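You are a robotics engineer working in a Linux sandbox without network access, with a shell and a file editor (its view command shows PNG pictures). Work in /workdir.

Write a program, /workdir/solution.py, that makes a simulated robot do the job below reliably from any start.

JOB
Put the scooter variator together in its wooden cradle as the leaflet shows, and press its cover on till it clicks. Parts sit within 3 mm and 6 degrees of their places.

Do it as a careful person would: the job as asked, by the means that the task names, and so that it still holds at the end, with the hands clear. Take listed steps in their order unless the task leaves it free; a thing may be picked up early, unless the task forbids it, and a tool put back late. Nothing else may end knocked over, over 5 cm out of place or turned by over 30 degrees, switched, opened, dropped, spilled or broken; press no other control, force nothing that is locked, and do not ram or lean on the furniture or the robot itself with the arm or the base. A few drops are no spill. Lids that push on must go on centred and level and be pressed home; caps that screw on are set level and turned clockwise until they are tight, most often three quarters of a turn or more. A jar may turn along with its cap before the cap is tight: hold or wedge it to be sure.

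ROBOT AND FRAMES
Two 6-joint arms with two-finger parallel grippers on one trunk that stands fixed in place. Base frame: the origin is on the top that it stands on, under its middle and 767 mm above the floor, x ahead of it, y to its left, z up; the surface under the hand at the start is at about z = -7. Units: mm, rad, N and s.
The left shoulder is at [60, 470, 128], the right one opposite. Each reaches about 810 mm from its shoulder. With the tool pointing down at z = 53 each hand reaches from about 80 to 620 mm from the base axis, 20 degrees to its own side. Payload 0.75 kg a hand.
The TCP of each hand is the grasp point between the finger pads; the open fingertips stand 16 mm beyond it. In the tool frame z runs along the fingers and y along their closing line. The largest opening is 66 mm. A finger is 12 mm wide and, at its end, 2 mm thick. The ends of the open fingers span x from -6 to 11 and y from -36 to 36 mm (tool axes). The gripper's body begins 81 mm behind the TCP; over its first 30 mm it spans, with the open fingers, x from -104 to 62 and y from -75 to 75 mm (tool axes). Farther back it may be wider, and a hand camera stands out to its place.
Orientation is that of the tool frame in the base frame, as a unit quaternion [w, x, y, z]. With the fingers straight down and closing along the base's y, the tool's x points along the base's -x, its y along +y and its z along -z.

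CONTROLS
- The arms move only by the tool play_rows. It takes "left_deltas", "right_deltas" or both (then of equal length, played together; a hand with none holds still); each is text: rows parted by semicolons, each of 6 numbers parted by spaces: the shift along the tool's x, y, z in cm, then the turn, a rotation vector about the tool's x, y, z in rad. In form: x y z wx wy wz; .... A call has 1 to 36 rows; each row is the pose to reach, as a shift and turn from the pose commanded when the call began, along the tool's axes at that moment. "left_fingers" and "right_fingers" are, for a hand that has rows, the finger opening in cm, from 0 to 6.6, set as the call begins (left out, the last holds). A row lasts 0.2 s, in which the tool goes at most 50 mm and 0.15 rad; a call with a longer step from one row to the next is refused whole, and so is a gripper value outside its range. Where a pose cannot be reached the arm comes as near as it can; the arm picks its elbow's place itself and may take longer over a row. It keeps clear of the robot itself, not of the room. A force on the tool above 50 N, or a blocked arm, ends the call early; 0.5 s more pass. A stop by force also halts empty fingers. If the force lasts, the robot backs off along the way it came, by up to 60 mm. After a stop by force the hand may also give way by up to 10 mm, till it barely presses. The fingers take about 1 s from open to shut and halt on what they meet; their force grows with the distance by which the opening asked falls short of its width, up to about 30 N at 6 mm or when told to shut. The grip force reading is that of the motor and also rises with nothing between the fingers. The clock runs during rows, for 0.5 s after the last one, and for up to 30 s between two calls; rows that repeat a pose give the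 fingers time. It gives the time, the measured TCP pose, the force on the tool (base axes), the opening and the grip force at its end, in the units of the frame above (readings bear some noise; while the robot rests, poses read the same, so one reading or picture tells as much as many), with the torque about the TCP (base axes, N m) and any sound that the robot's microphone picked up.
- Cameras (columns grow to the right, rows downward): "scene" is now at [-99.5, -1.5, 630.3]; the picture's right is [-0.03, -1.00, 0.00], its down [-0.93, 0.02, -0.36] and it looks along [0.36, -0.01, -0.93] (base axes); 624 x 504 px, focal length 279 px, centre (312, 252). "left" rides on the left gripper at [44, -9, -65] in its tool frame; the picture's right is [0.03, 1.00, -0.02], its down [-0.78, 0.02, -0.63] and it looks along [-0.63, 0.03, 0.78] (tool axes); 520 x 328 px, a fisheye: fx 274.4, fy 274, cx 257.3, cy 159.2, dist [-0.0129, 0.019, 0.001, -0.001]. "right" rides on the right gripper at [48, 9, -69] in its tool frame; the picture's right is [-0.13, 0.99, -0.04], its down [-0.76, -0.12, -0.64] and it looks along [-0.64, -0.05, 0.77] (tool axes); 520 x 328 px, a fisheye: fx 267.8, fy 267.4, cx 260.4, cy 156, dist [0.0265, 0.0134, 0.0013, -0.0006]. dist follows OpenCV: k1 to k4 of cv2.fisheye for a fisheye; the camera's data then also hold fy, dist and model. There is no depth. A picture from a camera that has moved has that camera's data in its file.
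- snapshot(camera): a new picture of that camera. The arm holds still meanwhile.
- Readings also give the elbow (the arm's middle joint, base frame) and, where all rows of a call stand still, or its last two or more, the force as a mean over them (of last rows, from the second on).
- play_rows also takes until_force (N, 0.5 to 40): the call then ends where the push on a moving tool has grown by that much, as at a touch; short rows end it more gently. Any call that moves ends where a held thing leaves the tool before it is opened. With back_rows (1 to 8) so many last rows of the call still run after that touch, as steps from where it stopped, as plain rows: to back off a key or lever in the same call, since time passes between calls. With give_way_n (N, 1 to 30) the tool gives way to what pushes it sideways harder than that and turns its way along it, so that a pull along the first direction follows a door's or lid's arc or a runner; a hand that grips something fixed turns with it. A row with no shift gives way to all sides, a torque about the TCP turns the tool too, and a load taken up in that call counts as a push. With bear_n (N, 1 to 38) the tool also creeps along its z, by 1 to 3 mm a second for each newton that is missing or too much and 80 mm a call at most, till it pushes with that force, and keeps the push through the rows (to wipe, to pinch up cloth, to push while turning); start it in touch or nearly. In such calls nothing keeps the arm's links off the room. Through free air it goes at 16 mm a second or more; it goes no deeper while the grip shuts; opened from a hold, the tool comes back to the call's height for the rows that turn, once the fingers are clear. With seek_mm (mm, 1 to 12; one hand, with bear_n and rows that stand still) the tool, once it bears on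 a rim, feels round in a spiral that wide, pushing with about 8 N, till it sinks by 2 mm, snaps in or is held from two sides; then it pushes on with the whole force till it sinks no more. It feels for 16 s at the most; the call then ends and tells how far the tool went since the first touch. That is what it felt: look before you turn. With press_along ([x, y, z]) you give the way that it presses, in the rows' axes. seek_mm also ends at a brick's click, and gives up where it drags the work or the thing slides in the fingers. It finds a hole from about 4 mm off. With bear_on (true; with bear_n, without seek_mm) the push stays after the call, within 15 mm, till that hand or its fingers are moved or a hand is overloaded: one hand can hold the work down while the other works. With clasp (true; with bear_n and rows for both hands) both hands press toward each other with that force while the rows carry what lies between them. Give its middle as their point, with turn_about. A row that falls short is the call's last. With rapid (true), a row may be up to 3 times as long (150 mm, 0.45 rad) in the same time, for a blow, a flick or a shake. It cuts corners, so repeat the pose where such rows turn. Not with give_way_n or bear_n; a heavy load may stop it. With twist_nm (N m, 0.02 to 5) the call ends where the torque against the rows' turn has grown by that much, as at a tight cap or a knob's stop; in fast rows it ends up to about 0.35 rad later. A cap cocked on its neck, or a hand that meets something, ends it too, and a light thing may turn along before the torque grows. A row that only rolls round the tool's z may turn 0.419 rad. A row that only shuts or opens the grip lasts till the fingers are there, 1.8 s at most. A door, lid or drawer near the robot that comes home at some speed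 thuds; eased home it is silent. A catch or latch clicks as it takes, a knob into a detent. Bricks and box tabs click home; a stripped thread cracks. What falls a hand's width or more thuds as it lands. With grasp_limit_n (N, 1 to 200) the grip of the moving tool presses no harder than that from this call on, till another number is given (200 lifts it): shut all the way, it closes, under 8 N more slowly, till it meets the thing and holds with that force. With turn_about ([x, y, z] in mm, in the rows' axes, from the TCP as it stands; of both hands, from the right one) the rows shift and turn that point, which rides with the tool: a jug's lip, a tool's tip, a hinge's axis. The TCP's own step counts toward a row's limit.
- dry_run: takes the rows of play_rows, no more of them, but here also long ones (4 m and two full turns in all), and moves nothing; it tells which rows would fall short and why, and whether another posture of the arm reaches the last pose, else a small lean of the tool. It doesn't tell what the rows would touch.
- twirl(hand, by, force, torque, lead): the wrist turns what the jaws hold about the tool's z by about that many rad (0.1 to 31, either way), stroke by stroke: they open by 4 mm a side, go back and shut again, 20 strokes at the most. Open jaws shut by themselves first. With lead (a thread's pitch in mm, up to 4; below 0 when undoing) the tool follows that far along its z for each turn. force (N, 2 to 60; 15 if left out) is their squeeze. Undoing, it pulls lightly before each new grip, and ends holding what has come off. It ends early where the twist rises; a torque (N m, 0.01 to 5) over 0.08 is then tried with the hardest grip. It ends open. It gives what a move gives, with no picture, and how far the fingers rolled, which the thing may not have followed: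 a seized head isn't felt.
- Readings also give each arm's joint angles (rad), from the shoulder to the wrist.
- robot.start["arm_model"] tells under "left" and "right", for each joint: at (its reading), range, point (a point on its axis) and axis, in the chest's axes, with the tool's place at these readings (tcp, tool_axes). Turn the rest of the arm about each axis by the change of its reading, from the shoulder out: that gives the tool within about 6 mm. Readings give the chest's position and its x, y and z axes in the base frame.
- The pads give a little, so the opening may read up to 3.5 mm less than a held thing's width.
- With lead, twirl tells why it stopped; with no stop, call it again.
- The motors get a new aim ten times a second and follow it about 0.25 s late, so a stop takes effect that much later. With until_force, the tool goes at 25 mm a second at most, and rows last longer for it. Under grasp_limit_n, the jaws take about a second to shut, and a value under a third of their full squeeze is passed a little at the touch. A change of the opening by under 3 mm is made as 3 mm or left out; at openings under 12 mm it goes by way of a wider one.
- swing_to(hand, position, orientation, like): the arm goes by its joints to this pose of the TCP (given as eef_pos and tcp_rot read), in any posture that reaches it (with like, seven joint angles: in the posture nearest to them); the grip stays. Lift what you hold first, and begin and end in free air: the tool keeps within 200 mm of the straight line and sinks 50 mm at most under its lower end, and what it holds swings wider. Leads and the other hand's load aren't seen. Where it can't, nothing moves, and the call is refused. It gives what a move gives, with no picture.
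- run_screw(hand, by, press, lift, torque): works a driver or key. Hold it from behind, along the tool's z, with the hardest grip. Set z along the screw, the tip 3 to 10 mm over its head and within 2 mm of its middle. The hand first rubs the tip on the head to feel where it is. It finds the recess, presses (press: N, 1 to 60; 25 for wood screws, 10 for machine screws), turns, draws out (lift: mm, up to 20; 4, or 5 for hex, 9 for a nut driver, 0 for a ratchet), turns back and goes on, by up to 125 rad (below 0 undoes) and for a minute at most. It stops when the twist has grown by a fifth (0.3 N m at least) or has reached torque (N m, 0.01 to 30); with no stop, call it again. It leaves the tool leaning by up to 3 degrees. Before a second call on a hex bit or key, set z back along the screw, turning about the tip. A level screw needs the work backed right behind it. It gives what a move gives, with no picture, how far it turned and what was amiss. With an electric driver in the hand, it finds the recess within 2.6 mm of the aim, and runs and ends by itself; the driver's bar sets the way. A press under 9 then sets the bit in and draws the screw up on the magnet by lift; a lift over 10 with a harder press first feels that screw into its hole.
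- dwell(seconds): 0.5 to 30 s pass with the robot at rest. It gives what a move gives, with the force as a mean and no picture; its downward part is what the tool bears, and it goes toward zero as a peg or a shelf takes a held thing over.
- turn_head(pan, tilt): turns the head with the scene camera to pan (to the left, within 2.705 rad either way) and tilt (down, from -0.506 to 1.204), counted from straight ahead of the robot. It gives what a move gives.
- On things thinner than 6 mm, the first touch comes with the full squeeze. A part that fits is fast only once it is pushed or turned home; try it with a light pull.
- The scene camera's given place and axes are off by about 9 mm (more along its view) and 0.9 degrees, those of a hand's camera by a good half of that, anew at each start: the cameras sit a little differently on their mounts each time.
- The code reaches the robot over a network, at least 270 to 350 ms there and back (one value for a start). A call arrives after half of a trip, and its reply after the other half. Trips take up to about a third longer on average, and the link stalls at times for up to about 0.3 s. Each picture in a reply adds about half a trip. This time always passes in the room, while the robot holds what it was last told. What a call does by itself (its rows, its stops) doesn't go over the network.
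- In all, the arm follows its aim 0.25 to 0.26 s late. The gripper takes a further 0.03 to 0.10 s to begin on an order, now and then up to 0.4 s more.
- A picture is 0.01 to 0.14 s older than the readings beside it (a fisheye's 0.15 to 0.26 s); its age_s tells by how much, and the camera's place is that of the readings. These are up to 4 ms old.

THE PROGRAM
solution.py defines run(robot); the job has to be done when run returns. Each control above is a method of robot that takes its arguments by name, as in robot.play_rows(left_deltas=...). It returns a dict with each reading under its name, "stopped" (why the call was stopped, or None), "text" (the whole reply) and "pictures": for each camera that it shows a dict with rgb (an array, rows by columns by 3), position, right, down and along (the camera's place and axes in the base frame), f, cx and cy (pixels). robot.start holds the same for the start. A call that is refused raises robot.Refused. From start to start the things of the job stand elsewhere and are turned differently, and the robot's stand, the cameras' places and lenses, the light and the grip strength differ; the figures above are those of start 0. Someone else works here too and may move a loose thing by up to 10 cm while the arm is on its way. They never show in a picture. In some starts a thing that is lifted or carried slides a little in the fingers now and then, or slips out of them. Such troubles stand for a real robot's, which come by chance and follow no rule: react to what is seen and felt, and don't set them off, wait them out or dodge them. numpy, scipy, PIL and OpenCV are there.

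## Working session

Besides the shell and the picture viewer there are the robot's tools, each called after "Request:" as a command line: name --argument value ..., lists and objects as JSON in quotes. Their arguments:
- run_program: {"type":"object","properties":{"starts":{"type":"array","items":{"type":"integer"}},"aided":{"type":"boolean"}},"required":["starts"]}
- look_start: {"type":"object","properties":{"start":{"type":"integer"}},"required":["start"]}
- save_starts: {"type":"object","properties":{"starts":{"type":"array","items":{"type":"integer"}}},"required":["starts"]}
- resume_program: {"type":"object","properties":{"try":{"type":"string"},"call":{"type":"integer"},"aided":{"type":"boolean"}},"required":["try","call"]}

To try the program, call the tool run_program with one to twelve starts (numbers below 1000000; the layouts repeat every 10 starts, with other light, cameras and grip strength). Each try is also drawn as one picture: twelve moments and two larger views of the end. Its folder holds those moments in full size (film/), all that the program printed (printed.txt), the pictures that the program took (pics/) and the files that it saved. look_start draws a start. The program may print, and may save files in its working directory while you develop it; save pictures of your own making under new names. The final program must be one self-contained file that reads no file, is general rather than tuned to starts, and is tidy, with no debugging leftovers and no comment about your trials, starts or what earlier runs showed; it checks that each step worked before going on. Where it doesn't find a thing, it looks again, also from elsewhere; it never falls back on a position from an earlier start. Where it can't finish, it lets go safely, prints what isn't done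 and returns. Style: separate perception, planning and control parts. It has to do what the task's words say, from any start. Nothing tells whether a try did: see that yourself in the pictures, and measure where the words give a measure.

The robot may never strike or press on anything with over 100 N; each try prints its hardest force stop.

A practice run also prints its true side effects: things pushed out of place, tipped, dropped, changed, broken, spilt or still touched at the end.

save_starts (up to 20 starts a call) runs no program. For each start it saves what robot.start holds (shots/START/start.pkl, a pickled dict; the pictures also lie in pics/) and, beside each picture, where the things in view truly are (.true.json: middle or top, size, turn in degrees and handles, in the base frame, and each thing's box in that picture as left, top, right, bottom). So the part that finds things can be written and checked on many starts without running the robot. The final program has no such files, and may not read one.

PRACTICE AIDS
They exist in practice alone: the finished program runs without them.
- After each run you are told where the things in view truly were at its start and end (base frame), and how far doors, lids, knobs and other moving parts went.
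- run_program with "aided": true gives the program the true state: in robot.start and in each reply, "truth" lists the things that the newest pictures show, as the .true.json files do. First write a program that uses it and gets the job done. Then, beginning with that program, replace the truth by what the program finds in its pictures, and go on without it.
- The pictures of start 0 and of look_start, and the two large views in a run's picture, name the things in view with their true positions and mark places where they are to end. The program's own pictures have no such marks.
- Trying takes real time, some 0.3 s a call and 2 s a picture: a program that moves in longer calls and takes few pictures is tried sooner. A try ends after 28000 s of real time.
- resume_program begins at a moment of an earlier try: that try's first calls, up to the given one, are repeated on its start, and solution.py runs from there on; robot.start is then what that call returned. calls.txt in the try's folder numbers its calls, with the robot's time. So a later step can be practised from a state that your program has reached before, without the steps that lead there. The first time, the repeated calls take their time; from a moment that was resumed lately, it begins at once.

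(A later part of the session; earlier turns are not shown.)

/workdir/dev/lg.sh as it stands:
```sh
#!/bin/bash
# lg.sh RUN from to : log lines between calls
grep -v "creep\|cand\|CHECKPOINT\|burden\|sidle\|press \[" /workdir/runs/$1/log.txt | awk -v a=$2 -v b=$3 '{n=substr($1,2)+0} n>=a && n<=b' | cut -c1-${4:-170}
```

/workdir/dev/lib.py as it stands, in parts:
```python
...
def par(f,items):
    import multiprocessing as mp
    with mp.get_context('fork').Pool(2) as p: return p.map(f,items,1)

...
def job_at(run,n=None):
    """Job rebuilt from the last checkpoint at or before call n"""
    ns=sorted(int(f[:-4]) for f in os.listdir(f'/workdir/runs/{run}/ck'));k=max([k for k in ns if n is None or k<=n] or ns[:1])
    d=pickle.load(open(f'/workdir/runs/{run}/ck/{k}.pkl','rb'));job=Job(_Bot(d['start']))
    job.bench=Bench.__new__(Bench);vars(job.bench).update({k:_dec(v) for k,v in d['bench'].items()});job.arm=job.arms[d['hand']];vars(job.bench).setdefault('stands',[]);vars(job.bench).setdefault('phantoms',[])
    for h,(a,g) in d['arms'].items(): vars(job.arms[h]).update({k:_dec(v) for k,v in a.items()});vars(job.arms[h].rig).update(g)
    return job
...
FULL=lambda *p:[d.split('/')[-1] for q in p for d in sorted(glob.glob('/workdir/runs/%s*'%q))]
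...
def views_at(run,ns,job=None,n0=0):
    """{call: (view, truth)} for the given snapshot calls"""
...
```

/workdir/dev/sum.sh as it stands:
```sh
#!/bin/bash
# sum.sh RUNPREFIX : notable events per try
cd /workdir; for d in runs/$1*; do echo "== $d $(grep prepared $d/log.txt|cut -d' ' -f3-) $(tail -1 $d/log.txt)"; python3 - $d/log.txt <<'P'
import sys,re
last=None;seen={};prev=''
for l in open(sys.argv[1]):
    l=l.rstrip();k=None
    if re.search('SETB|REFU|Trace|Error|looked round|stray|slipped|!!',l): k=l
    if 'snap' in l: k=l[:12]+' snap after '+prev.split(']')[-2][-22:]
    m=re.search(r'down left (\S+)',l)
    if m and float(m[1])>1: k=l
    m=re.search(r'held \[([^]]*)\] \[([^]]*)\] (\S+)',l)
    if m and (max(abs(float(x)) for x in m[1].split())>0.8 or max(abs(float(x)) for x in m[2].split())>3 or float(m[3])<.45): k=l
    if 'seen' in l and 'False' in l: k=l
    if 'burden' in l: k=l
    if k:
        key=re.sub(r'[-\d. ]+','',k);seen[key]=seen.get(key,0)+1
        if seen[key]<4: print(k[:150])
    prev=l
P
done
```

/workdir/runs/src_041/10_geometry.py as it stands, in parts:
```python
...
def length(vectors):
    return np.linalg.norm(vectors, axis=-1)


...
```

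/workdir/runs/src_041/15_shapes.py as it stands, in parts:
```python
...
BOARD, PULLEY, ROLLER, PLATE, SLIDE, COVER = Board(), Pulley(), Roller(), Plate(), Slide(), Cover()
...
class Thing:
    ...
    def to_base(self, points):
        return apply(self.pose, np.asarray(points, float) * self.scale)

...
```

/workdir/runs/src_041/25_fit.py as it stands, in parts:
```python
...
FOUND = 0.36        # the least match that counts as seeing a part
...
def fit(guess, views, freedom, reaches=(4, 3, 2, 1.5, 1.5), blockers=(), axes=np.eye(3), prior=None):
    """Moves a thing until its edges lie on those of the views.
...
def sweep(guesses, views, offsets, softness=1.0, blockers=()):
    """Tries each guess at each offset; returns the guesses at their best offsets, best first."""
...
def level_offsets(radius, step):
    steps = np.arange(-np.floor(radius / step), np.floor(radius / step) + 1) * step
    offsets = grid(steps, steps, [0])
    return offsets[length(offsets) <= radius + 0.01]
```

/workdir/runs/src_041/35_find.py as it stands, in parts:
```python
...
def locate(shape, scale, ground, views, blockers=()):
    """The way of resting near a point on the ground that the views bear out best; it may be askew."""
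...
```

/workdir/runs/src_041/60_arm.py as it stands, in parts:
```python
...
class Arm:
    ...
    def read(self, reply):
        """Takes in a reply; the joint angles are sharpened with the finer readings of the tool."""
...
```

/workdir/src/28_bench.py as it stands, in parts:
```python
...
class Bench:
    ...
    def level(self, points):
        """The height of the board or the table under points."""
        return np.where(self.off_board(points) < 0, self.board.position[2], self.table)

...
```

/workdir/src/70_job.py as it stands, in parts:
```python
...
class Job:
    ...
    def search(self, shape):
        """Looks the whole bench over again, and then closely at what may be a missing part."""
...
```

Request:
run_program --starts '[130,140,150,121,131,123,133,124,129,127]'

```text
start 130: the program ran to its end; ended at 1003 s after 599 calls; force stops 0; side effects: none; picture: runs/043_start130/film.png
truly, at the start (base frame, mm): yellow roller middle [248.0, 234.0, 13.0], turned 179.0 degrees; yellow roller middle [248.0, 169.0, 13.0], turned 179.0 degrees; yellow roller middle [247.0, 139.0, 13.0], turned 179.0 degrees; yellow roller middle [288.0, 228.0, 13.0], turned 176.0 degrees; yellow roller middle [377.0, 274.0, 13.0], turned 153.0 degrees; yellow roller middle [304.0, 138.0, 13.0], turned -1.0 degrees; ramp plate middle [251.0, -104.0, 20.0], turned 58.0 degrees; slide piece middle [183.0, 79.0, 0.0], turned 12.0 degrees; slide piece middle [329.0, 175.0, 11.0], turned -12.0 degrees; slide piece middle [165.0, 84.0, -1.0], turned -22.0 degrees; variator cover middle [334.0, -180.0, 19.0], turned -83.0 degrees; variator pulley middle [302.0, 24.0, 25.0], turned -91.0 degrees; variator leaflet middle [523.0, 10.0, 131.0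], turned -91.0 degrees; blue parts board middle [302.0, 24.0, 5.0], turned -91.0 degrees; rag middle [268.0, -411.0, 11.0], its own corners [[264.0, -400.0, 3.0], [294.0, -427.0, -7.0], [428.0, -399.0, -6.0], [206.0, -329.0, -1.0]], 45% lying open
truly, at the end (base frame, mm): ramp plate middle [302.0, 23.0, 41.0], turned 149.0 degrees; variator cover middle [303.0, 23.0, 45.0], turned -24.0 degrees; rag middle [268.0, -411.0, 11.0], its own corners [[264.0, -400.0, 3.0], [294.0, -427.0, -7.0], [428.0, -399.0, -6.0], [206.0, -329.0, -1.0]], 45% lying open
The variator is together, and its cover has clicked.

start 140: the program ran to its end; ended at 1141 s after 688 calls; force stops 0; side effects: none; picture: runs/043_start140/film.png
truly, at the start (base frame, mm): yellow roller middle [248.0, 234.0, 13.0], turned 179.0 degrees; yellow roller middle [248.0, 169.0, 13.0], turned 179.0 degrees; yellow roller middle [247.0, 139.0, 13.0], turned 179.0 degrees; yellow roller middle [288.0, 228.0, 13.0], turned 176.0 degrees; yellow roller middle [377.0, 274.0, 13.0], turned 153.0 degrees; yellow roller middle [304.0, 138.0, 13.0], turned -1.0 degrees; ramp plate middle [251.0, -104.0, 20.0], turned 58.0 degrees; slide piece middle [177.0, 58.0, 0.0], turned -84.0 degrees; slide piece middle [329.0, 175.0, 11.0], turned -12.0 degrees; slide piece middle [157.0, 82.0, 0.0], turned -4.0 degrees; variator cover middle [334.0, -180.0, 19.0], turned -83.0 degrees; variator pulley middle [302.0, 24.0, 25.0], turned -91.0 degrees; variator leaflet middle [523.0, 10.0, 131.0], turned -91.0 degrees; blue parts board middle [302.0, 24.0, 5.0], turned -91.0 degrees; rag middle [268.0, -411.0, 11.0], its own corners [[264.0, -400.0, 3.0], [294.0, -427.0, -7.0],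 [428.0, -399.0, -6.0], [206.0, -329.0, -1.0]], 45% lying open
truly, at the end (base frame, mm): ramp plate middle [303.0, 23.0, 41.0], turned 29.0 degrees; variator cover middle [303.0, 23.0, 45.0], turned -39.0 degrees; rag middle [268.0, -411.0, 11.0], its own corners [[264.0, -400.0, 3.0], [294.0, -427.0, -7.0], [428.0, -399.0, -6.0], [206.0, -329.0, -1.0]], 45% lying open
The variator is together, and its cover has clicked.

start 150: the program ran to its end; ended at 1324 s after 780 calls; force stops 0; side effects: none; picture: runs/043_start150/film.png
truly, at the start (base frame, mm): yellow roller middle [248.0, 234.0, 13.0], turned 179.0 degrees; yellow roller middle [248.0, 169.0, 13.0], turned 179.0 degrees; yellow roller middle [247.0, 139.0, 13.0], turned 179.0 degrees; yellow roller middle [288.0, 228.0, 13.0], turned 176.0 degrees; yellow roller middle [377.0, 274.0, 13.0], turned 153.0 degrees; yellow roller middle [304.0, 138.0, 13.0], turned -1.0 degrees; ramp plate middle [251.0, -104.0, 20.0], turned 58.0 degrees; slide piece middle [176.0, 81.0, 0.0], turned 8.0 degrees; slide piece middle [329.0, 175.0, 11.0], turned -12.0 degrees; slide piece middle [151.0, 94.0, 0.0], turned -29.0 degrees; variator cover middle [334.0, -180.0, 19.0], turned -83.0 degrees; variator pulley middle [302.0, 24.0, 25.0], turned -91.0 degrees; variator leaflet middle [523.0, 10.0, 131.0], turned -91.0 degrees; blue parts board middle [302.0, 24.0, 5.0], turned -91.0 degrees; rag middle [268.0, -411.0, 11.0], its own corners [[264.0, -400.0, 3.0], [294.0, -427.0, -7.0], [428.0, -399.0, -6.0], [206.0, -329.0, -1.0]], 45% lying open
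truly, at the end (base frame, mm): ramp plate middle [303.0, 23.0, 41.0], turned 149.0 degrees; variator cover middle [303.0, 23.0, 45.0], turned -10.0 degrees; rag middle [268.0, -411.0, 11.0], its own corners [[264.0, -400.0, 3.0], [294.0, -427.0, -7.0], [428.0, -399.0, -6.0], [206.0, -329.0, -1.0]], 45% lying open
The variator is together, and its cover has clicked.

start 121: the program ran to its end; ended at 1134 s after 617 calls; force stops 0; side effects: none; picture: runs/043_start121/film.png
truly, at the start (base frame, mm): yellow roller middle [209.0, 223.0, 19.0], turned -156.0 degrees; yellow roller middle [194.0, 185.0, 19.0], turned -173.0 degrees; yellow roller middle [220.0, 129.0, 19.0], turned -7.0 degrees; yellow roller middle [245.0, 239.0, 19.0], turned 10.0 degrees; yellow roller middle [155.0, 271.0, 19.0], turned 171.0 degrees; yellow roller middle [277.0, 136.0, 19.0], turned 173.0 degrees; ramp plate middle [238.0, -76.0, 25.0], turned -49.0 degrees; slide piece middle [159.0, -28.0, 5.0], turned 80.0 degrees; slide piece middle [158.0, 144.0, 17.0], turned -56.0 degrees; slide piece middle [272.0, 186.0, 17.0], turned 29.0 degrees; variator cover middle [332.0, -135.0, 24.0], turned 160.0 degrees; rag middle [294.0, -403.0, 17.0], its own corners [[288.0, -393.0, 9.0], [322.0, -415.0, 0.0], [451.0, -370.0, 0.0], [222.0, -331.0, 5.0]], 45% lying open; variator leaflet middle [490.0, 48.0, 136.0], turned -83.0 degrees; variator pulley middle [270.0, 32.0, 31.0], turned -83.0 degrees; blue parts board middle [270.0, 32.0, 11.0], turned -83.0 degrees; drive plate middle [693.0, -292.0, 18.0], turned -84.0 degrees
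truly, at the end (base frame, mm): ramp plate middle [269.0, 32.0, 47.0], turned 37.0 degrees; slide piece middle [291.0, 3.0, 44.0], turned -53.0 degrees; slide piece middle [284.0, 66.0, 44.0], turned 67.0 degrees; slide piece middle [232.0, 27.0, 44.0], turned -173.0 degrees; variator cover middle [269.0, 32.0, 50.0], turned 89.0 degrees; rag middle [294.0, -403.0, 17.0], its own corners [[288.0, -393.0, 9.0], [322.0, -415.0, 0.0], [451.0, -370.0, 0.0], [222.0, -331.0, 5.0]], 45% lying open
The variator is together, and its cover has clicked.

start 131: the program ran to its end; ended at 998 s after 564 calls; force stops 0; side effects: none; picture: runs/043_start131/film.png
truly, at the start (base frame, mm): yellow roller middle [209.0, 223.0, 19.0], turned -156.0 degrees; yellow roller middle [194.0, 185.0, 19.0], turned -173.0 degrees; yellow roller middle [220.0, 129.0, 19.0], turned -7.0 degrees; yellow roller middle [245.0, 239.0, 19.0], turned 10.0 degrees; yellow roller middle [155.0, 271.0, 19.0], turned 171.0 degrees; yellow roller middle [277.0, 136.0, 19.0], turned 173.0 degrees; ramp plate middle [238.0, -76.0, 25.0], turned -49.0 degrees; slide piece middle [157.0, -22.0, 5.0], turned 85.0 degrees; slide piece middle [158.0, 144.0, 17.0], turned -56.0 degrees; slide piece middle [272.0, 185.0, 17.0], turned 29.0 degrees; variator cover middle [332.0, -135.0, 24.0], turned 160.0 degrees; variator pulley middle [270.0, 32.0, 31.0], turned -83.0 degrees; blue parts board middle [270.0, 32.0, 11.0], turned -83.0 degrees; variator leaflet middle [490.0, 48.0, 136.0], turned -83.0 degrees; rag middle [294.0, -404.0, 17.0], its own corners [[288.0, -393.0, 9.0], [322.0, -415.0, 0.0], [451.0, -370.0, 0.0], [222.0, -331.0, 5.0]], 45% lying open
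truly, at the end (base frame, mm): ramp plate middle [270.0, 32.0, 47.0], turned 36.0 degrees; slide piece middle [292.0, 2.0, 44.0], turned -53.0 degrees; slide piece middle [285.0, 66.0, 44.0], turned 67.0 degrees; slide piece middle [233.0, 27.0, 44.0], turned -173.0 degrees; variator cover middle [270.0, 31.0, 50.0], turned 135.0 degrees; rag middle [294.0, -404.0, 17.0], its own corners [[288.0, -393.0, 9.0], [322.0, -415.0, 0.0], [451.0, -370.0, 0.0], [222.0, -331.0, 5.0]], 45% lying open
The variator is together, and its cover has clicked.

start 123: the program ran to its end; ended at 1341 s after 791 calls; force stops 0; side effects: none; picture: runs/043_start123/film.png
truly, at the start (base frame, mm): yellow roller middle [188.0, 245.0, 19.0], turned -160.0 degrees; yellow roller middle [197.0, 193.0, 19.0], turned 176.0 degrees; yellow roller middle [238.0, 145.0, 19.0], turned -2.0 degrees; yellow roller middle [272.0, 247.0, 19.0], turned -180.0 degrees; yellow roller middle [275.0, 197.0, 19.0], turned 0.0 degrees; yellow roller middle [298.0, 148.0, 19.0], turned -163.0 degrees; ramp plate middle [242.0, -90.0, 26.0], turned 9.0 degrees; slide piece middle [116.0, 305.0, 5.0], turned 38.0 degrees; slide piece middle [194.0, 316.0, 5.0], turned -167.0 degrees; slide piece middle [399.0, 329.0, 4.0], turned -99.0 degrees; variator cover middle [365.0, -163.0, 25.0], turned 93.0 degrees; rag middle [288.0, -408.0, 16.0], its own corners [[283.0, -397.0, 7.0], [316.0, -422.0, -2.0], [447.0, -383.0, -1.0], [220.0, -332.0, 3.0]], 45% lying open; drive plate middle [669.0, -286.0, 15.0], turned -65.0 degrees; variator leaflet middle [507.0, 33.0, 132.0], turned -86.0 degrees
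truly, at the end (base frame, mm): ramp plate middle [287.0, 29.0, 48.0], turned -86.0 degrees; slide piece middle [309.0, -3.0, 45.0], turned -56.0 degrees; slide piece middle [304.0, 65.0, 46.0], turned 64.0 degrees; slide piece middle [248.0, 26.0, 45.0], turned -176.0 degrees; variator cover middle [287.0, 29.0, 52.0], turned -173.0 degrees; rag middle [288.0, -408.0, 16.0], its own corners [[283.0, -397.0, 7.0], [316.0, -422.0, -2.0], [447.0, -383.0, -1.0], [220.0, -332.0, 3.0]], 45% lying open
The variator is together, and its cover has clicked.

start 133: the program ran to its end; ended at 1193 s after 713 calls; force stops 0; side effects: none; picture: runs/043_start133/film.png
truly, at the start (base frame, mm): yellow roller middle [188.0, 245.0, 19.0], turned -160.0 degrees; yellow roller middle [197.0, 193.0, 19.0], turned 176.0 degrees; yellow roller middle [238.0, 145.0, 19.0], turned -2.0 degrees; yellow roller middle [272.0, 247.0, 19.0], turned -180.0 degrees; yellow roller middle [275.0, 197.0, 19.0], turned 0.0 degrees; yellow roller middle [298.0, 148.0, 19.0], turned -163.0 degrees; ramp plate middle [242.0, -90.0, 26.0], turned 9.0 degrees; slide piece middle [130.0, 296.0, 4.0], turned -9.0 degrees; slide piece middle [194.0, 316.0, 5.0], turned -167.0 degrees; slide piece middle [392.0, 329.0, 5.0], turned -3.0 degrees; variator cover middle [365.0, -163.0, 25.0], turned 93.0 degrees; rag middle [288.0, -408.0, 16.0], its own corners [[283.0, -397.0, 7.0], [316.0, -422.0, -2.0], [447.0, -383.0, -1.0], [220.0, -332.0, 3.0]], 45% lying open; variator pulley middle [287.0, 28.0, 32.0], turned -86.0 degrees; variator leaflet middle [507.0, 33.0, 132.0], turned -86.0 degrees; drive plate middle [669.0, -286.0, 15.0], turned -65.0 degrees; blue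 parts board middle [287.0, 28.0, 11.0], turned -86.0 degrees
truly, at the end (base frame, mm): ramp plate middle [288.0, 28.0, 48.0], turned 34.0 degrees; slide piece middle [249.0, 25.0, 45.0], turned -175.0 degrees; slide piece middle [310.0, -4.0, 46.0], turned -56.0 degrees; slide piece middle [305.0, 63.0, 46.0], turned 64.0 degrees; variator cover middle [288.0, 28.0, 52.0], turned 143.0 degrees; rag middle [288.0, -408.0, 16.0], its own corners [[283.0, -397.0, 7.0], [316.0, -422.0, -2.0], [447.0, -383.0, -1.0], [220.0, -332.0, 3.0]], 45% lying open
The variator is together, and its cover has clicked.

start 124: the program ran to its end; ended at 1285 s after 704 calls; force stops 0; side effects: none; picture: runs/043_start124/film.png
truly, at the start (base frame, mm): yellow roller middle [227.0, 199.0, 12.0], turned 96.0 degrees; yellow roller middle [190.0, 187.0, 12.0], turned -168.0 degrees; yellow roller middle [174.0, 144.0, 12.0], turned -174.0 degrees; yellow roller middle [223.0, 237.0, 12.0], turned 7.0 degrees; yellow roller middle [323.0, 178.0, 12.0], turned -124.0 degrees; yellow roller middle [232.0, 150.0, 12.0], turned -171.0 degrees; ramp plate middle [208.0, -80.0, 19.0], turned 60.0 degrees; slide piece middle [76.0, 214.0, -1.0], turned 36.0 degrees; slide piece middle [164.0, 241.0, 11.0], turned 97.0 degrees; slide piece middle [130.0, 182.0, 11.0], turned 174.0 degrees; variator cover middle [325.0, -142.0, 18.0], turned -65.0 degrees; variator leaflet middle [477.0, 38.0, 122.0], turned -84.0 degrees; variator pulley middle [245.0, 34.0, 25.0], turned -84.0 degrees; blue parts board middle [245.0, 34.0, 4.0], turned -84.0 degrees; drive plate middle [607.0, -275.0, 9.0], turned -50.0 degrees; rag middle [265.0, -401.0, 10.0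], its own corners [[259.0, -391.0, 1.0], [292.0, -414.0, -8.0], [422.0, -370.0, -7.0], [193.0, -328.0, -3.0]], 45% lying open
truly, at the end (base frame, mm): ramp plate middle [244.0, 34.0, 41.0], turned 36.0 degrees; slide piece middle [267.0, 3.0, 38.0], turned -54.0 degrees; slide piece middle [207.0, 30.0, 38.0], turned -174.0 degrees; slide piece middle [260.0, 69.0, 38.0], turned 66.0 degrees; variator cover middle [245.0, 34.0, 44.0], turned 134.0 degrees; rag middle [265.0, -401.0, 10.0], its own corners [[259.0, -391.0, 1.0], [292.0, -414.0, -8.0], [422.0, -370.0, -7.0], [193.0, -328.0, -3.0]], 45% lying open; drive plate middle [607.0, -275.0, 9.0], turned -50.0 degrees
The variator is together, and its cover has clicked.

start 129: the program ran to its end; ended at 922 s after 514 calls; force stops 0; side effects: none; picture: runs/043_start129/film.png
truly, at the start (base frame, mm): yellow roller middle [175.0, 219.0, 14.0], turned -176.0 degrees; yellow roller middle [181.0, 170.0, 14.0], turned 5.0 degrees; yellow roller middle [322.0, -110.0, 14.0], turned -131.0 degrees; yellow roller middle [233.0, 226.0, 14.0], turned -173.0 degrees; yellow roller middle [239.0, 178.0, 14.0], turned 4.0 degrees; yellow roller middle [225.0, 118.0, 14.0], turned 77.0 degrees; ramp plate middle [235.0, -107.0, 21.0], turned -65.0 degrees; slide piece middle [290.0, 106.0, 13.0], turned -36.0 degrees; slide piece middle [117.0, 65.0, 1.0], turned -98.0 degrees; slide piece middle [186.0, 128.0, 13.0], turned -79.0 degrees; variator cover middle [323.0, -201.0, 20.0], turned 7.0 degrees; variator leaflet middle [479.0, 62.0, 131.0], turned -83.0 degrees; variator pulley middle [259.0, 12.0, 27.0], turned -83.0 degrees; blue parts board middle [259.0, 12.0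, 6.0], turned -83.0 degrees; rag middle [285.0, -423.0, 12.0], its own corners [[278.0, -413.0, 3.0], [313.0, -435.0, -6.0], [442.0, -389.0, -5.0], [212.0, -351.0, -1.0]], 45% lying open; drive plate middle [673.0, -316.0, 11.0], turned -54.0 degrees
truly, at the end (base frame, mm): ramp plate middle [259.0, 13.0, 43.0], turned 156.0 degrees; slide piece middle [274.0, 48.0, 40.0], turned 66.0 degrees; slide piece middle [281.0, -18.0, 40.0], turned -54.0 degrees; slide piece middle [220.0, 9.0, 41.0], turned -174.0 degrees; variator cover middle [259.0, 13.0, 47.0], turned 28.0 degrees; rag middle [285.0, -423.0, 12.0], its own corners [[278.0, -413.0, 3.0], [313.0, -435.0, -6.0], [442.0, -389.0, -5.0], [212.0, -351.0, -1.0]], 45% lying open; drive plate middle [673.0, -316.0, 11.0], turned -54.0 degrees
The variator is together, and its cover has clicked.

start 127: the program ran to its end; ended at 1240 s after 651 calls; force stops 0; side effects: none; picture: runs/043_start127/film.png
truly, at the start (base frame, mm): yellow roller middle [203.0, 176.0, 13.0], turned 96.0 degrees; yellow roller middle [347.0, 271.0, 13.0], turned 113.0 degrees; yellow roller middle [209.0, 127.0, 13.0], turned -175.0 degrees; yellow roller middle [158.0, 254.0, 13.0], turned 146.0 degrees; yellow roller middle [261.0, 183.0, 13.0], turned 98.0 degrees; yellow roller middle [267.0, 134.0, 13.0], turned 4.0 degrees; ramp plate middle [252.0, -115.0, 20.0], turned -98.0 degrees; slide piece middle [363.0, 322.0, 0.0], turned -46.0 degrees; slide piece middle [233.0, 239.0, 12.0], turned 162.0 degrees; slide piece middle [197.0, 223.0, 12.0], turned -173.0 degrees; variator cover middle [355.0, -181.0, 19.0], turned -77.0 degrees; variator pulley middle [281.0, 19.0, 26.0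], turned -83.0 degrees; blue parts board middle [281.0, 19.0, 6.0], turned -83.0 degrees; variator leaflet middle [508.0, 39.0, 125.0], turned -82.0 degrees; rag middle [306.0, -417.0, 11.0], its own corners [[300.0, -406.0, 3.0], [334.0, -428.0, -6.0], [463.0, -383.0, -6.0], [233.0, -344.0, -1.0]], 45% lying open; cylinder head middle [691.0, 205.0, 44.0], turned -112.0 degrees
truly, at the end (base frame, mm): ramp plate middle [277.0, 24.0, 42.0], turned 39.0 degrees; slide piece middle [240.0, 18.0, 39.0], turned -171.0 degrees; slide piece middle [291.0, 59.0, 40.0], turned 69.0 degrees; slide piece middle [302.0, -6.0, 39.0], turned -51.0 degrees; variator cover middle [278.0, 23.0, 46.0], turned 58.0 degrees; rag middle [306.0, -417.0, 11.0], its own corners [[300.0, -406.0, 3.0], [334.0, -428.0, -6.0], [463.0, -383.0, -6.0], [233.0, -344.0, -1.0]], 45% lying open
The variator is together, and its cover has clicked.
```

```bash
cd /workdir && cp -r src runs/src_043; dev/sum.sh 043 | grep -v "burden\|held \[\|snap after" | cut -c1-125; for d in runs/043*; do echo $d turns $(grep -c "] turn" $d/log.txt) inserts $(grep -c "] insert" $d/log.txt) centre $(grep -c "] centre" $d/log.txt); done
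```

```text
== runs/043_start121 prepared 11 scale 0.994 [617 1134] end; cpu 96
[421 751] !! play_rows stopped in row 3 (left hand): the held thing left the tool; the commanded pose is now the measured one
[422 752] SETBACK the left arm stopped: stopped in row 3 (left hand): the held thing left the tool; the commanded pose is now
[436 797]   looked round; missing 0
== runs/043_start123 prepared 11 scale 1.048 [791 1341] end; cpu 109
[135 260] SETBACK the roller is no longer where it was
[143 275]     stray
[143 275]     seen r 74.39 a -34.4 z -22.95 yaw -6.4 tilt -3.1 0.80/127 False
[715 1221]     seen r 0.33 a -62.4 z -1.72 yaw 0.0 tilt 4.1 0.78/650 False
== runs/043_start124 prepared 11 scale 1.028 [704 1285] end; cpu 160
[433 752] SETBACK the slide piece is not where it was expected
[446 796]   looked round; missing 1
== runs/043_start127 prepared 11 scale 1.016 [651 1240] end; cpu 66
[585 1143]     seen r 0.34 a -178.0 z -1.65 yaw 0.1 tilt 4.3 0.80/630 False
== runs/043_start129 prepared 11 scale 1.027 [514 922] end; cpu 62
== runs/043_start130 prepared 11 scale 0.999 [599 1003] end; cpu 67
== runs/043_start131 prepared 11 scale 0.997 [564 998] end; cpu 74
== runs/043_start133 prepared 11 scale 1.049 [713 1193] end; cpu 73
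== runs/043_start140 prepared 11 scale 1.002 [688 1141] end; cpu 93
== runs/043_start150 prepared 11 scale 1.000 [780 1324] end; cpu 114
[538 879] SETBACK the slide piece is no longer where it was
[552 922]   looked round; missing 0
[669 1141] !! play_rows stopped in row 5 (right hand): the held thing left the tool; the commanded pose is now the measured o
[670 1142] SETBACK the right arm stopped: stopped in row 5 (right hand): the held thing left the tool; the commanded pose is 
[677 1154]   looked round; missing 0
[721 1223]     seen r 0.19 a 101.3 z -1.81 yaw -0.1 tilt 4.6 0.81/683 False
runs/043_start121 turns 3 inserts 11 centre 2
runs/043_start123 turns 3 inserts 13 centre 4
runs/043_start124 turns 2 inserts 11 centre 3
runs/043_start127 turns 0 inserts 12 centre 2
runs/043_start129 turns 0 inserts 11 centre 0
runs/043_start130 turns 3 inserts 11 centre 1
runs/043_start131 turns 2 inserts 11 centre 1
runs/043_start133 turns 3 inserts 11 centre 5
runs/043_start140 turns 4 inserts 11 centre 4
runs/043_start150 turns 4 inserts 13 centre 3
```

```bash
cd /workdir && dev/lg.sh 043_start121 400 445 190 | grep "examined\|turn\|insert\|SETB\|grip\|hover" | cut -c1-180; echo; grep "cand slide" runs/043_start124/log.txt | cut -c1-80;  dev/lg.sh 043_start124 330 660 170 | grep "examined\|turn\|SETB"; echo; grep "cand slide" runs/043_start150/log.txt | cut -c1-80; dev/lg.sh 043_start150 330 680 170 | grep "examined\|turn\|SETB\|insert cover" | cut -c1-150
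```

```text
[410 731]   examined [-117.73  -46.98   -4.52] [ 1.    0.   -0.01] 0.59
[410 731] turn slide piece [-117.73  -46.98   -4.52] left yaw -11 pitch -0 room 0.57 -> yaw -11 pitch -0 room 0.84 w 14.4/23.4 [-85.6   70.49   6.26] [ 1.    0.   -0.01]
[412 740]   hover [-0.05  0.16 -0.21 -0.15 -0.    0.  ] 0.68
[420 749]   grip -1.1 [ 0.11 -0.04  0.4  -0.09 -0.04  0.22]
[422 752] SETBACK the left arm stopped: stopped in row 3 (left hand): the held thing left the tool; the commanded pose is now the measured one
[438 810]   hover [-0.73  0.4   0.7   0.   -0.    0.38] 0.75

[58 109]    cand slide piece [160.21 240.21  14.46] 4 0.79
[58 109]    cand slide piece [127.62 184.84  14.46] 4 0.7
[58 109]    cand slide piece [ 70.34 212.18   4.41] 4 0.36
[58 109]    cand slide piece [152.58 219.19  14.46] 4 0.36
[58 109]    cand slide piece [170.1  219.97  14.46] 4 0.34
[58 109]    cand slide piece [215.16 178.63  14.46] 4 0.31
[446 796]    cand slide piece [ 68.74 215.9    4.41] 3 0.35
[446 796]    cand slide piece [217.13 157.83  14.46] 2 0.35
[504 917]    cand slide piece [ 70.16 212.05   4.41] 4 0.42
[376 659]   examined [-100.47  157.25    8.64] [ 0. -0.  1.] 0.67
[433 752]   examined [-65.51 197.44   5.72] [-1.    0.01 -0.01] 0.20
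[433 752] SETBACK the slide piece is not where it was expected
[542 1015]   examined [-149.72  192.1    -3.06] [-0.   -0.01 -1.  ] 0.43
[542 1015] turn slide piece [-149.72  192.1    -3.06] left yaw -55 pitch 40 room 0.79 -> yaw 0 pitch -47 room 0.64 w 12.7/21.7 [ 34.26 161.5    7.39] [-0.    1.   -0.07]
[569 1060]   examined [ 35.11 160.55   8.04] [ 0.01  1.   -0.02] 0.55
[569 1060] turn slide piece [ 35.11 160.55   8.04] left yaw -180 pitch -32 room 0.48 -> yaw -210 pitch 49 room 0.59 w 12.7/21.7 [-83.2   68.51   7.28] [0.   0.17 0.98]
[596 1105]   examined [-84.83  64.78   7.9 ] [ 0.01 -0.    1.  ] 0.74

[60 107]    cand slide piece [324.52 176.84  17.57] 4 0.74
[60 107]    cand slide piece [174.53  85.08   7.5 ] 4 0.49
[60 107]    cand slide piece [145.9   94.22   7.5 ] 4 0.38
[552 922]    cand slide piece [145.44  95.88   7.5 ] 3 0.44
[353 591]   examined [ 24.07 151.76   8.42] [-0.01 -0.01  1.  ] 0.73
[393 650]   examined [-127.35   54.95   -3.16] [ 0.02 -1.   -0.  ] 0.54
[393 650] turn slide piece [-127.35   54.95   -3.16] left yaw -262 pitch 24 room 0.13 -> yaw -120 pitch -50 room 0.68 w 12.4/16.4 [-85.2   70.16   7.2
[419 702]   examined [-84.29  71.63   8.33] [-0.01 -0.01  1.  ] 0.77
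[536 874]   examined [-153.16   67.99   -3.17] [ 0.02  0.02 -1.  ] 0.46
[536 874] turn slide piece [-153.16   67.99   -3.17] left yaw -208 pitch 40 room 0.47 -> yaw -120 pitch -47 room 0.64 w 14.7/23.7 [-85.2   70.16   6.2
[538 879] SETBACK the slide piece is no longer where it was
[558 939]   examined [-152.97   68.14   -2.59] [ 0.01  0.01 -1.  ] 0.48
[558 939] turn slide piece [-152.97   68.14   -2.59] left yaw 60 pitch 40 room 0.41 -> yaw -120 pitch -46 room 0.63 w 12.4/21.4 [-85.2   70.16   7.36]
[584 987]   examined [-84.77  67.81   8.23] [ 0.01 -1.   -0.  ] 0.67
[584 987] turn slide piece [-84.77  67.81   8.23] left yaw -120 pitch 40 room 0.50 -> yaw -150 pitch -46 room 0.74 w 12.4/21.4 [-85.2   70.16   7.25] 
[613 1037]   examined [-84.42  69.96   8.32] [-0. -0.  1.] 0.77
[656 1118] insert cover [  34.89 -202.95    1.33] right yaw 45 pitch -8 room 0.64 -> yaw 60 pitch -8 room 0.57 w 36.0/45.0
[670 1142] SETBACK the right arm stopped: stopped in row 5 (right hand): the held thing left the tool; the commanded pose is now the measured one
```

```bash
cd /workdir && python3 - <<'E'
import re,glob,cv2,numpy as np
L=[]
for f in glob.glob('/workdir/runs/0[34]*/log.txt'):
    if f.split('/')[-2]<'035': continue
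    for l in open(f):
        m=re.search(r'\[(\d+) .*examined \[(.*)\] \[(.*)\] (\S+)',l)
        if m and float(m[2].split()[2])<0 and float(m[4])>0.22: L.append((float(m[4]),f.split('/')[-2],int(m[1]),np.round([float(x) for x in m[3].split()]).astype(int).tolist()))
L.sort();print(len(L));print([x[0] for x in L])
for x in L[:14]: print(x)
fs=['043_start124/show/0542_examined.jpg','043_start124/show/0544_hover.jpg','043_start150/show/0536_examined.jpg','043_start150/show/0538_hover.jpg']
cv2.imwrite('/tmp/a.png',np.hstack([cv2.resize(cv2.imread((glob.glob('/workdir/runs/'+f) or glob.glob('/workdir/runs/'+f.replace('0544','0545')))[0]),(330,330)) for f in fs]))
E
```

```text
74
[0.24, 0.24, 0.26, 0.42, 0.43, 0.43, 0.43, 0.44, 0.45, 0.45, 0.45, 0.46, 0.46, 0.46, 0.47, 0.48, 0.51, 0.52, 0.52, 0.52, 0.53, 0.53, 0.54, 0.54, 0.54, 0.55, 0.55, 0.55, 0.56, 0.56, 0.56, 0.56, 0.56, 0.57, 0.59, 0.59, 0.59, 0.59, 0.59, 0.59, 0.59, 0.6, 0.61, 0.61, 0.61, 0.63, 0.63, 0.63, 0.64, 0.64, 0.65, 0.65, 0.66, 0.66, 0.66, 0.66, 0.68, 0.69, 0.69, 0.7, 0.7, 0.71, 0.72, 0.72, 0.73, 0.74, 0.75, 0.76, 0.76, 0.77, 0.77, 0.78, 0.79, 0.79]
(0.24, '035_start84', 905, [-1, 0, 0])
(0.24, '035_start84', 1743, [0, 1, 0])
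(0.26, '039_start107', 2564, [-1, 0, 0])
(0.42, '039_start102', 1573, [0, 0, -1])
(0.43, '035_start84', 553, [0, 0, -1])
(0.43, '039_start109', 742, [0, 0, -1])
(0.43, '043_start124', 542, [0, 0, -1])
(0.44, '039_start102', 601, [0, 0, -1])
(0.45, '035_start83', 452, [0, 0, -1])
(0.45, '039_start102', 582, [0, 0, -1])
(0.45, '039_start102', 1560, [0, 0, -1])
(0.46, '037_start91', 395, [0, -1, 0])
(0.46, '043_start140', 534, [0, 0, -1])
(0.46, '043_start150', 536, [0, 0, -1])
```

View /tmp/a.png

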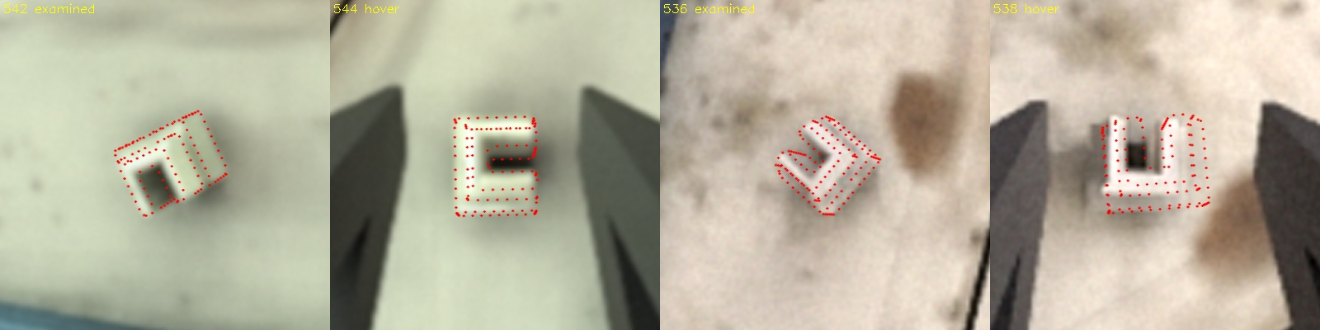

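```bash
cd /workdir; grep -n "level_offsets(5, 1)" -A1 src/70_job.py; sed -n 419,424p runs/043_start121/calls.txt; cat > /tmp/t.py <<'E'
from lib import *
import re
def f(run):
    job=job_at(run);b=job.bench;L=open(f'/workdir/runs/{run}/log.txt').read().split('\n');cases=[];ex=None
    for l in L:
        if m:=re.search(r'\[(\d+) .*examined \[(.*?)\] .* (\S+)$',l): ex=(int(m[1]),np.array(m[2].split(),float)) if float(m[3])>FOUND else None
        if (m:=re.search(r'\[(\d+) .*hover',l)) and ex: cases.append((*ex,int(m[1])));ex=None
    if not cases: return []
    V=views_at(run,{k for n,_,h in cases for k in (n-4,n-2,n,h)},job);out=[]
    for n,p,h in cases:
        b=job_at(run,n).bench;g=b.board.to_base(p);g[2]=b.level(g)
        part=locate(SLIDE,b.pulley.scale,g,[V[k][0] for k in (n-4,n-2,n) if k in V]);v=[V[h][0]]
        A,B=[fit(x,v,(2,2,0.3,0,0,0.1)) for x in (sweep([part],v,level_offsets(5,1),1.0)[0],part)]
        out.append((run,h,length(A.position-B.position),'swept %.1f %.2f/%.0f  plain %.1f %.2f/%.0f'%(length(A.position-part.position),A.match,A.evidence,length(B.position-part.position),B.match,B.evidence)))
    return out
R=sum(par(f,FULL('043','041')),[]);print(len(R))
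for x in R:
    if x[2]>0.3: print(x[0],x[1],x[3])
E
dev/py /tmp/t.py
```

```text
160:        part = sweep([move.part], views, level_offsets(5, 1), 1.0, near)[0]
161-        part = fit(part, views, (2, 2, 0.3, 0, 0, 0.1), blockers=near)
419 748.2 s play_rows
420 749.4 s play_rows
421 751.3 s play_rows
422 752.3 s swing_to
423 753.6 s play_rows
424 755.6 s play_rows
97
043_start124 544 swept 0.8 0.57/113  plain 0.1 0.57/112
043_start140 424 swept 2.3 0.63/157  plain 0.5 0.76/225
```

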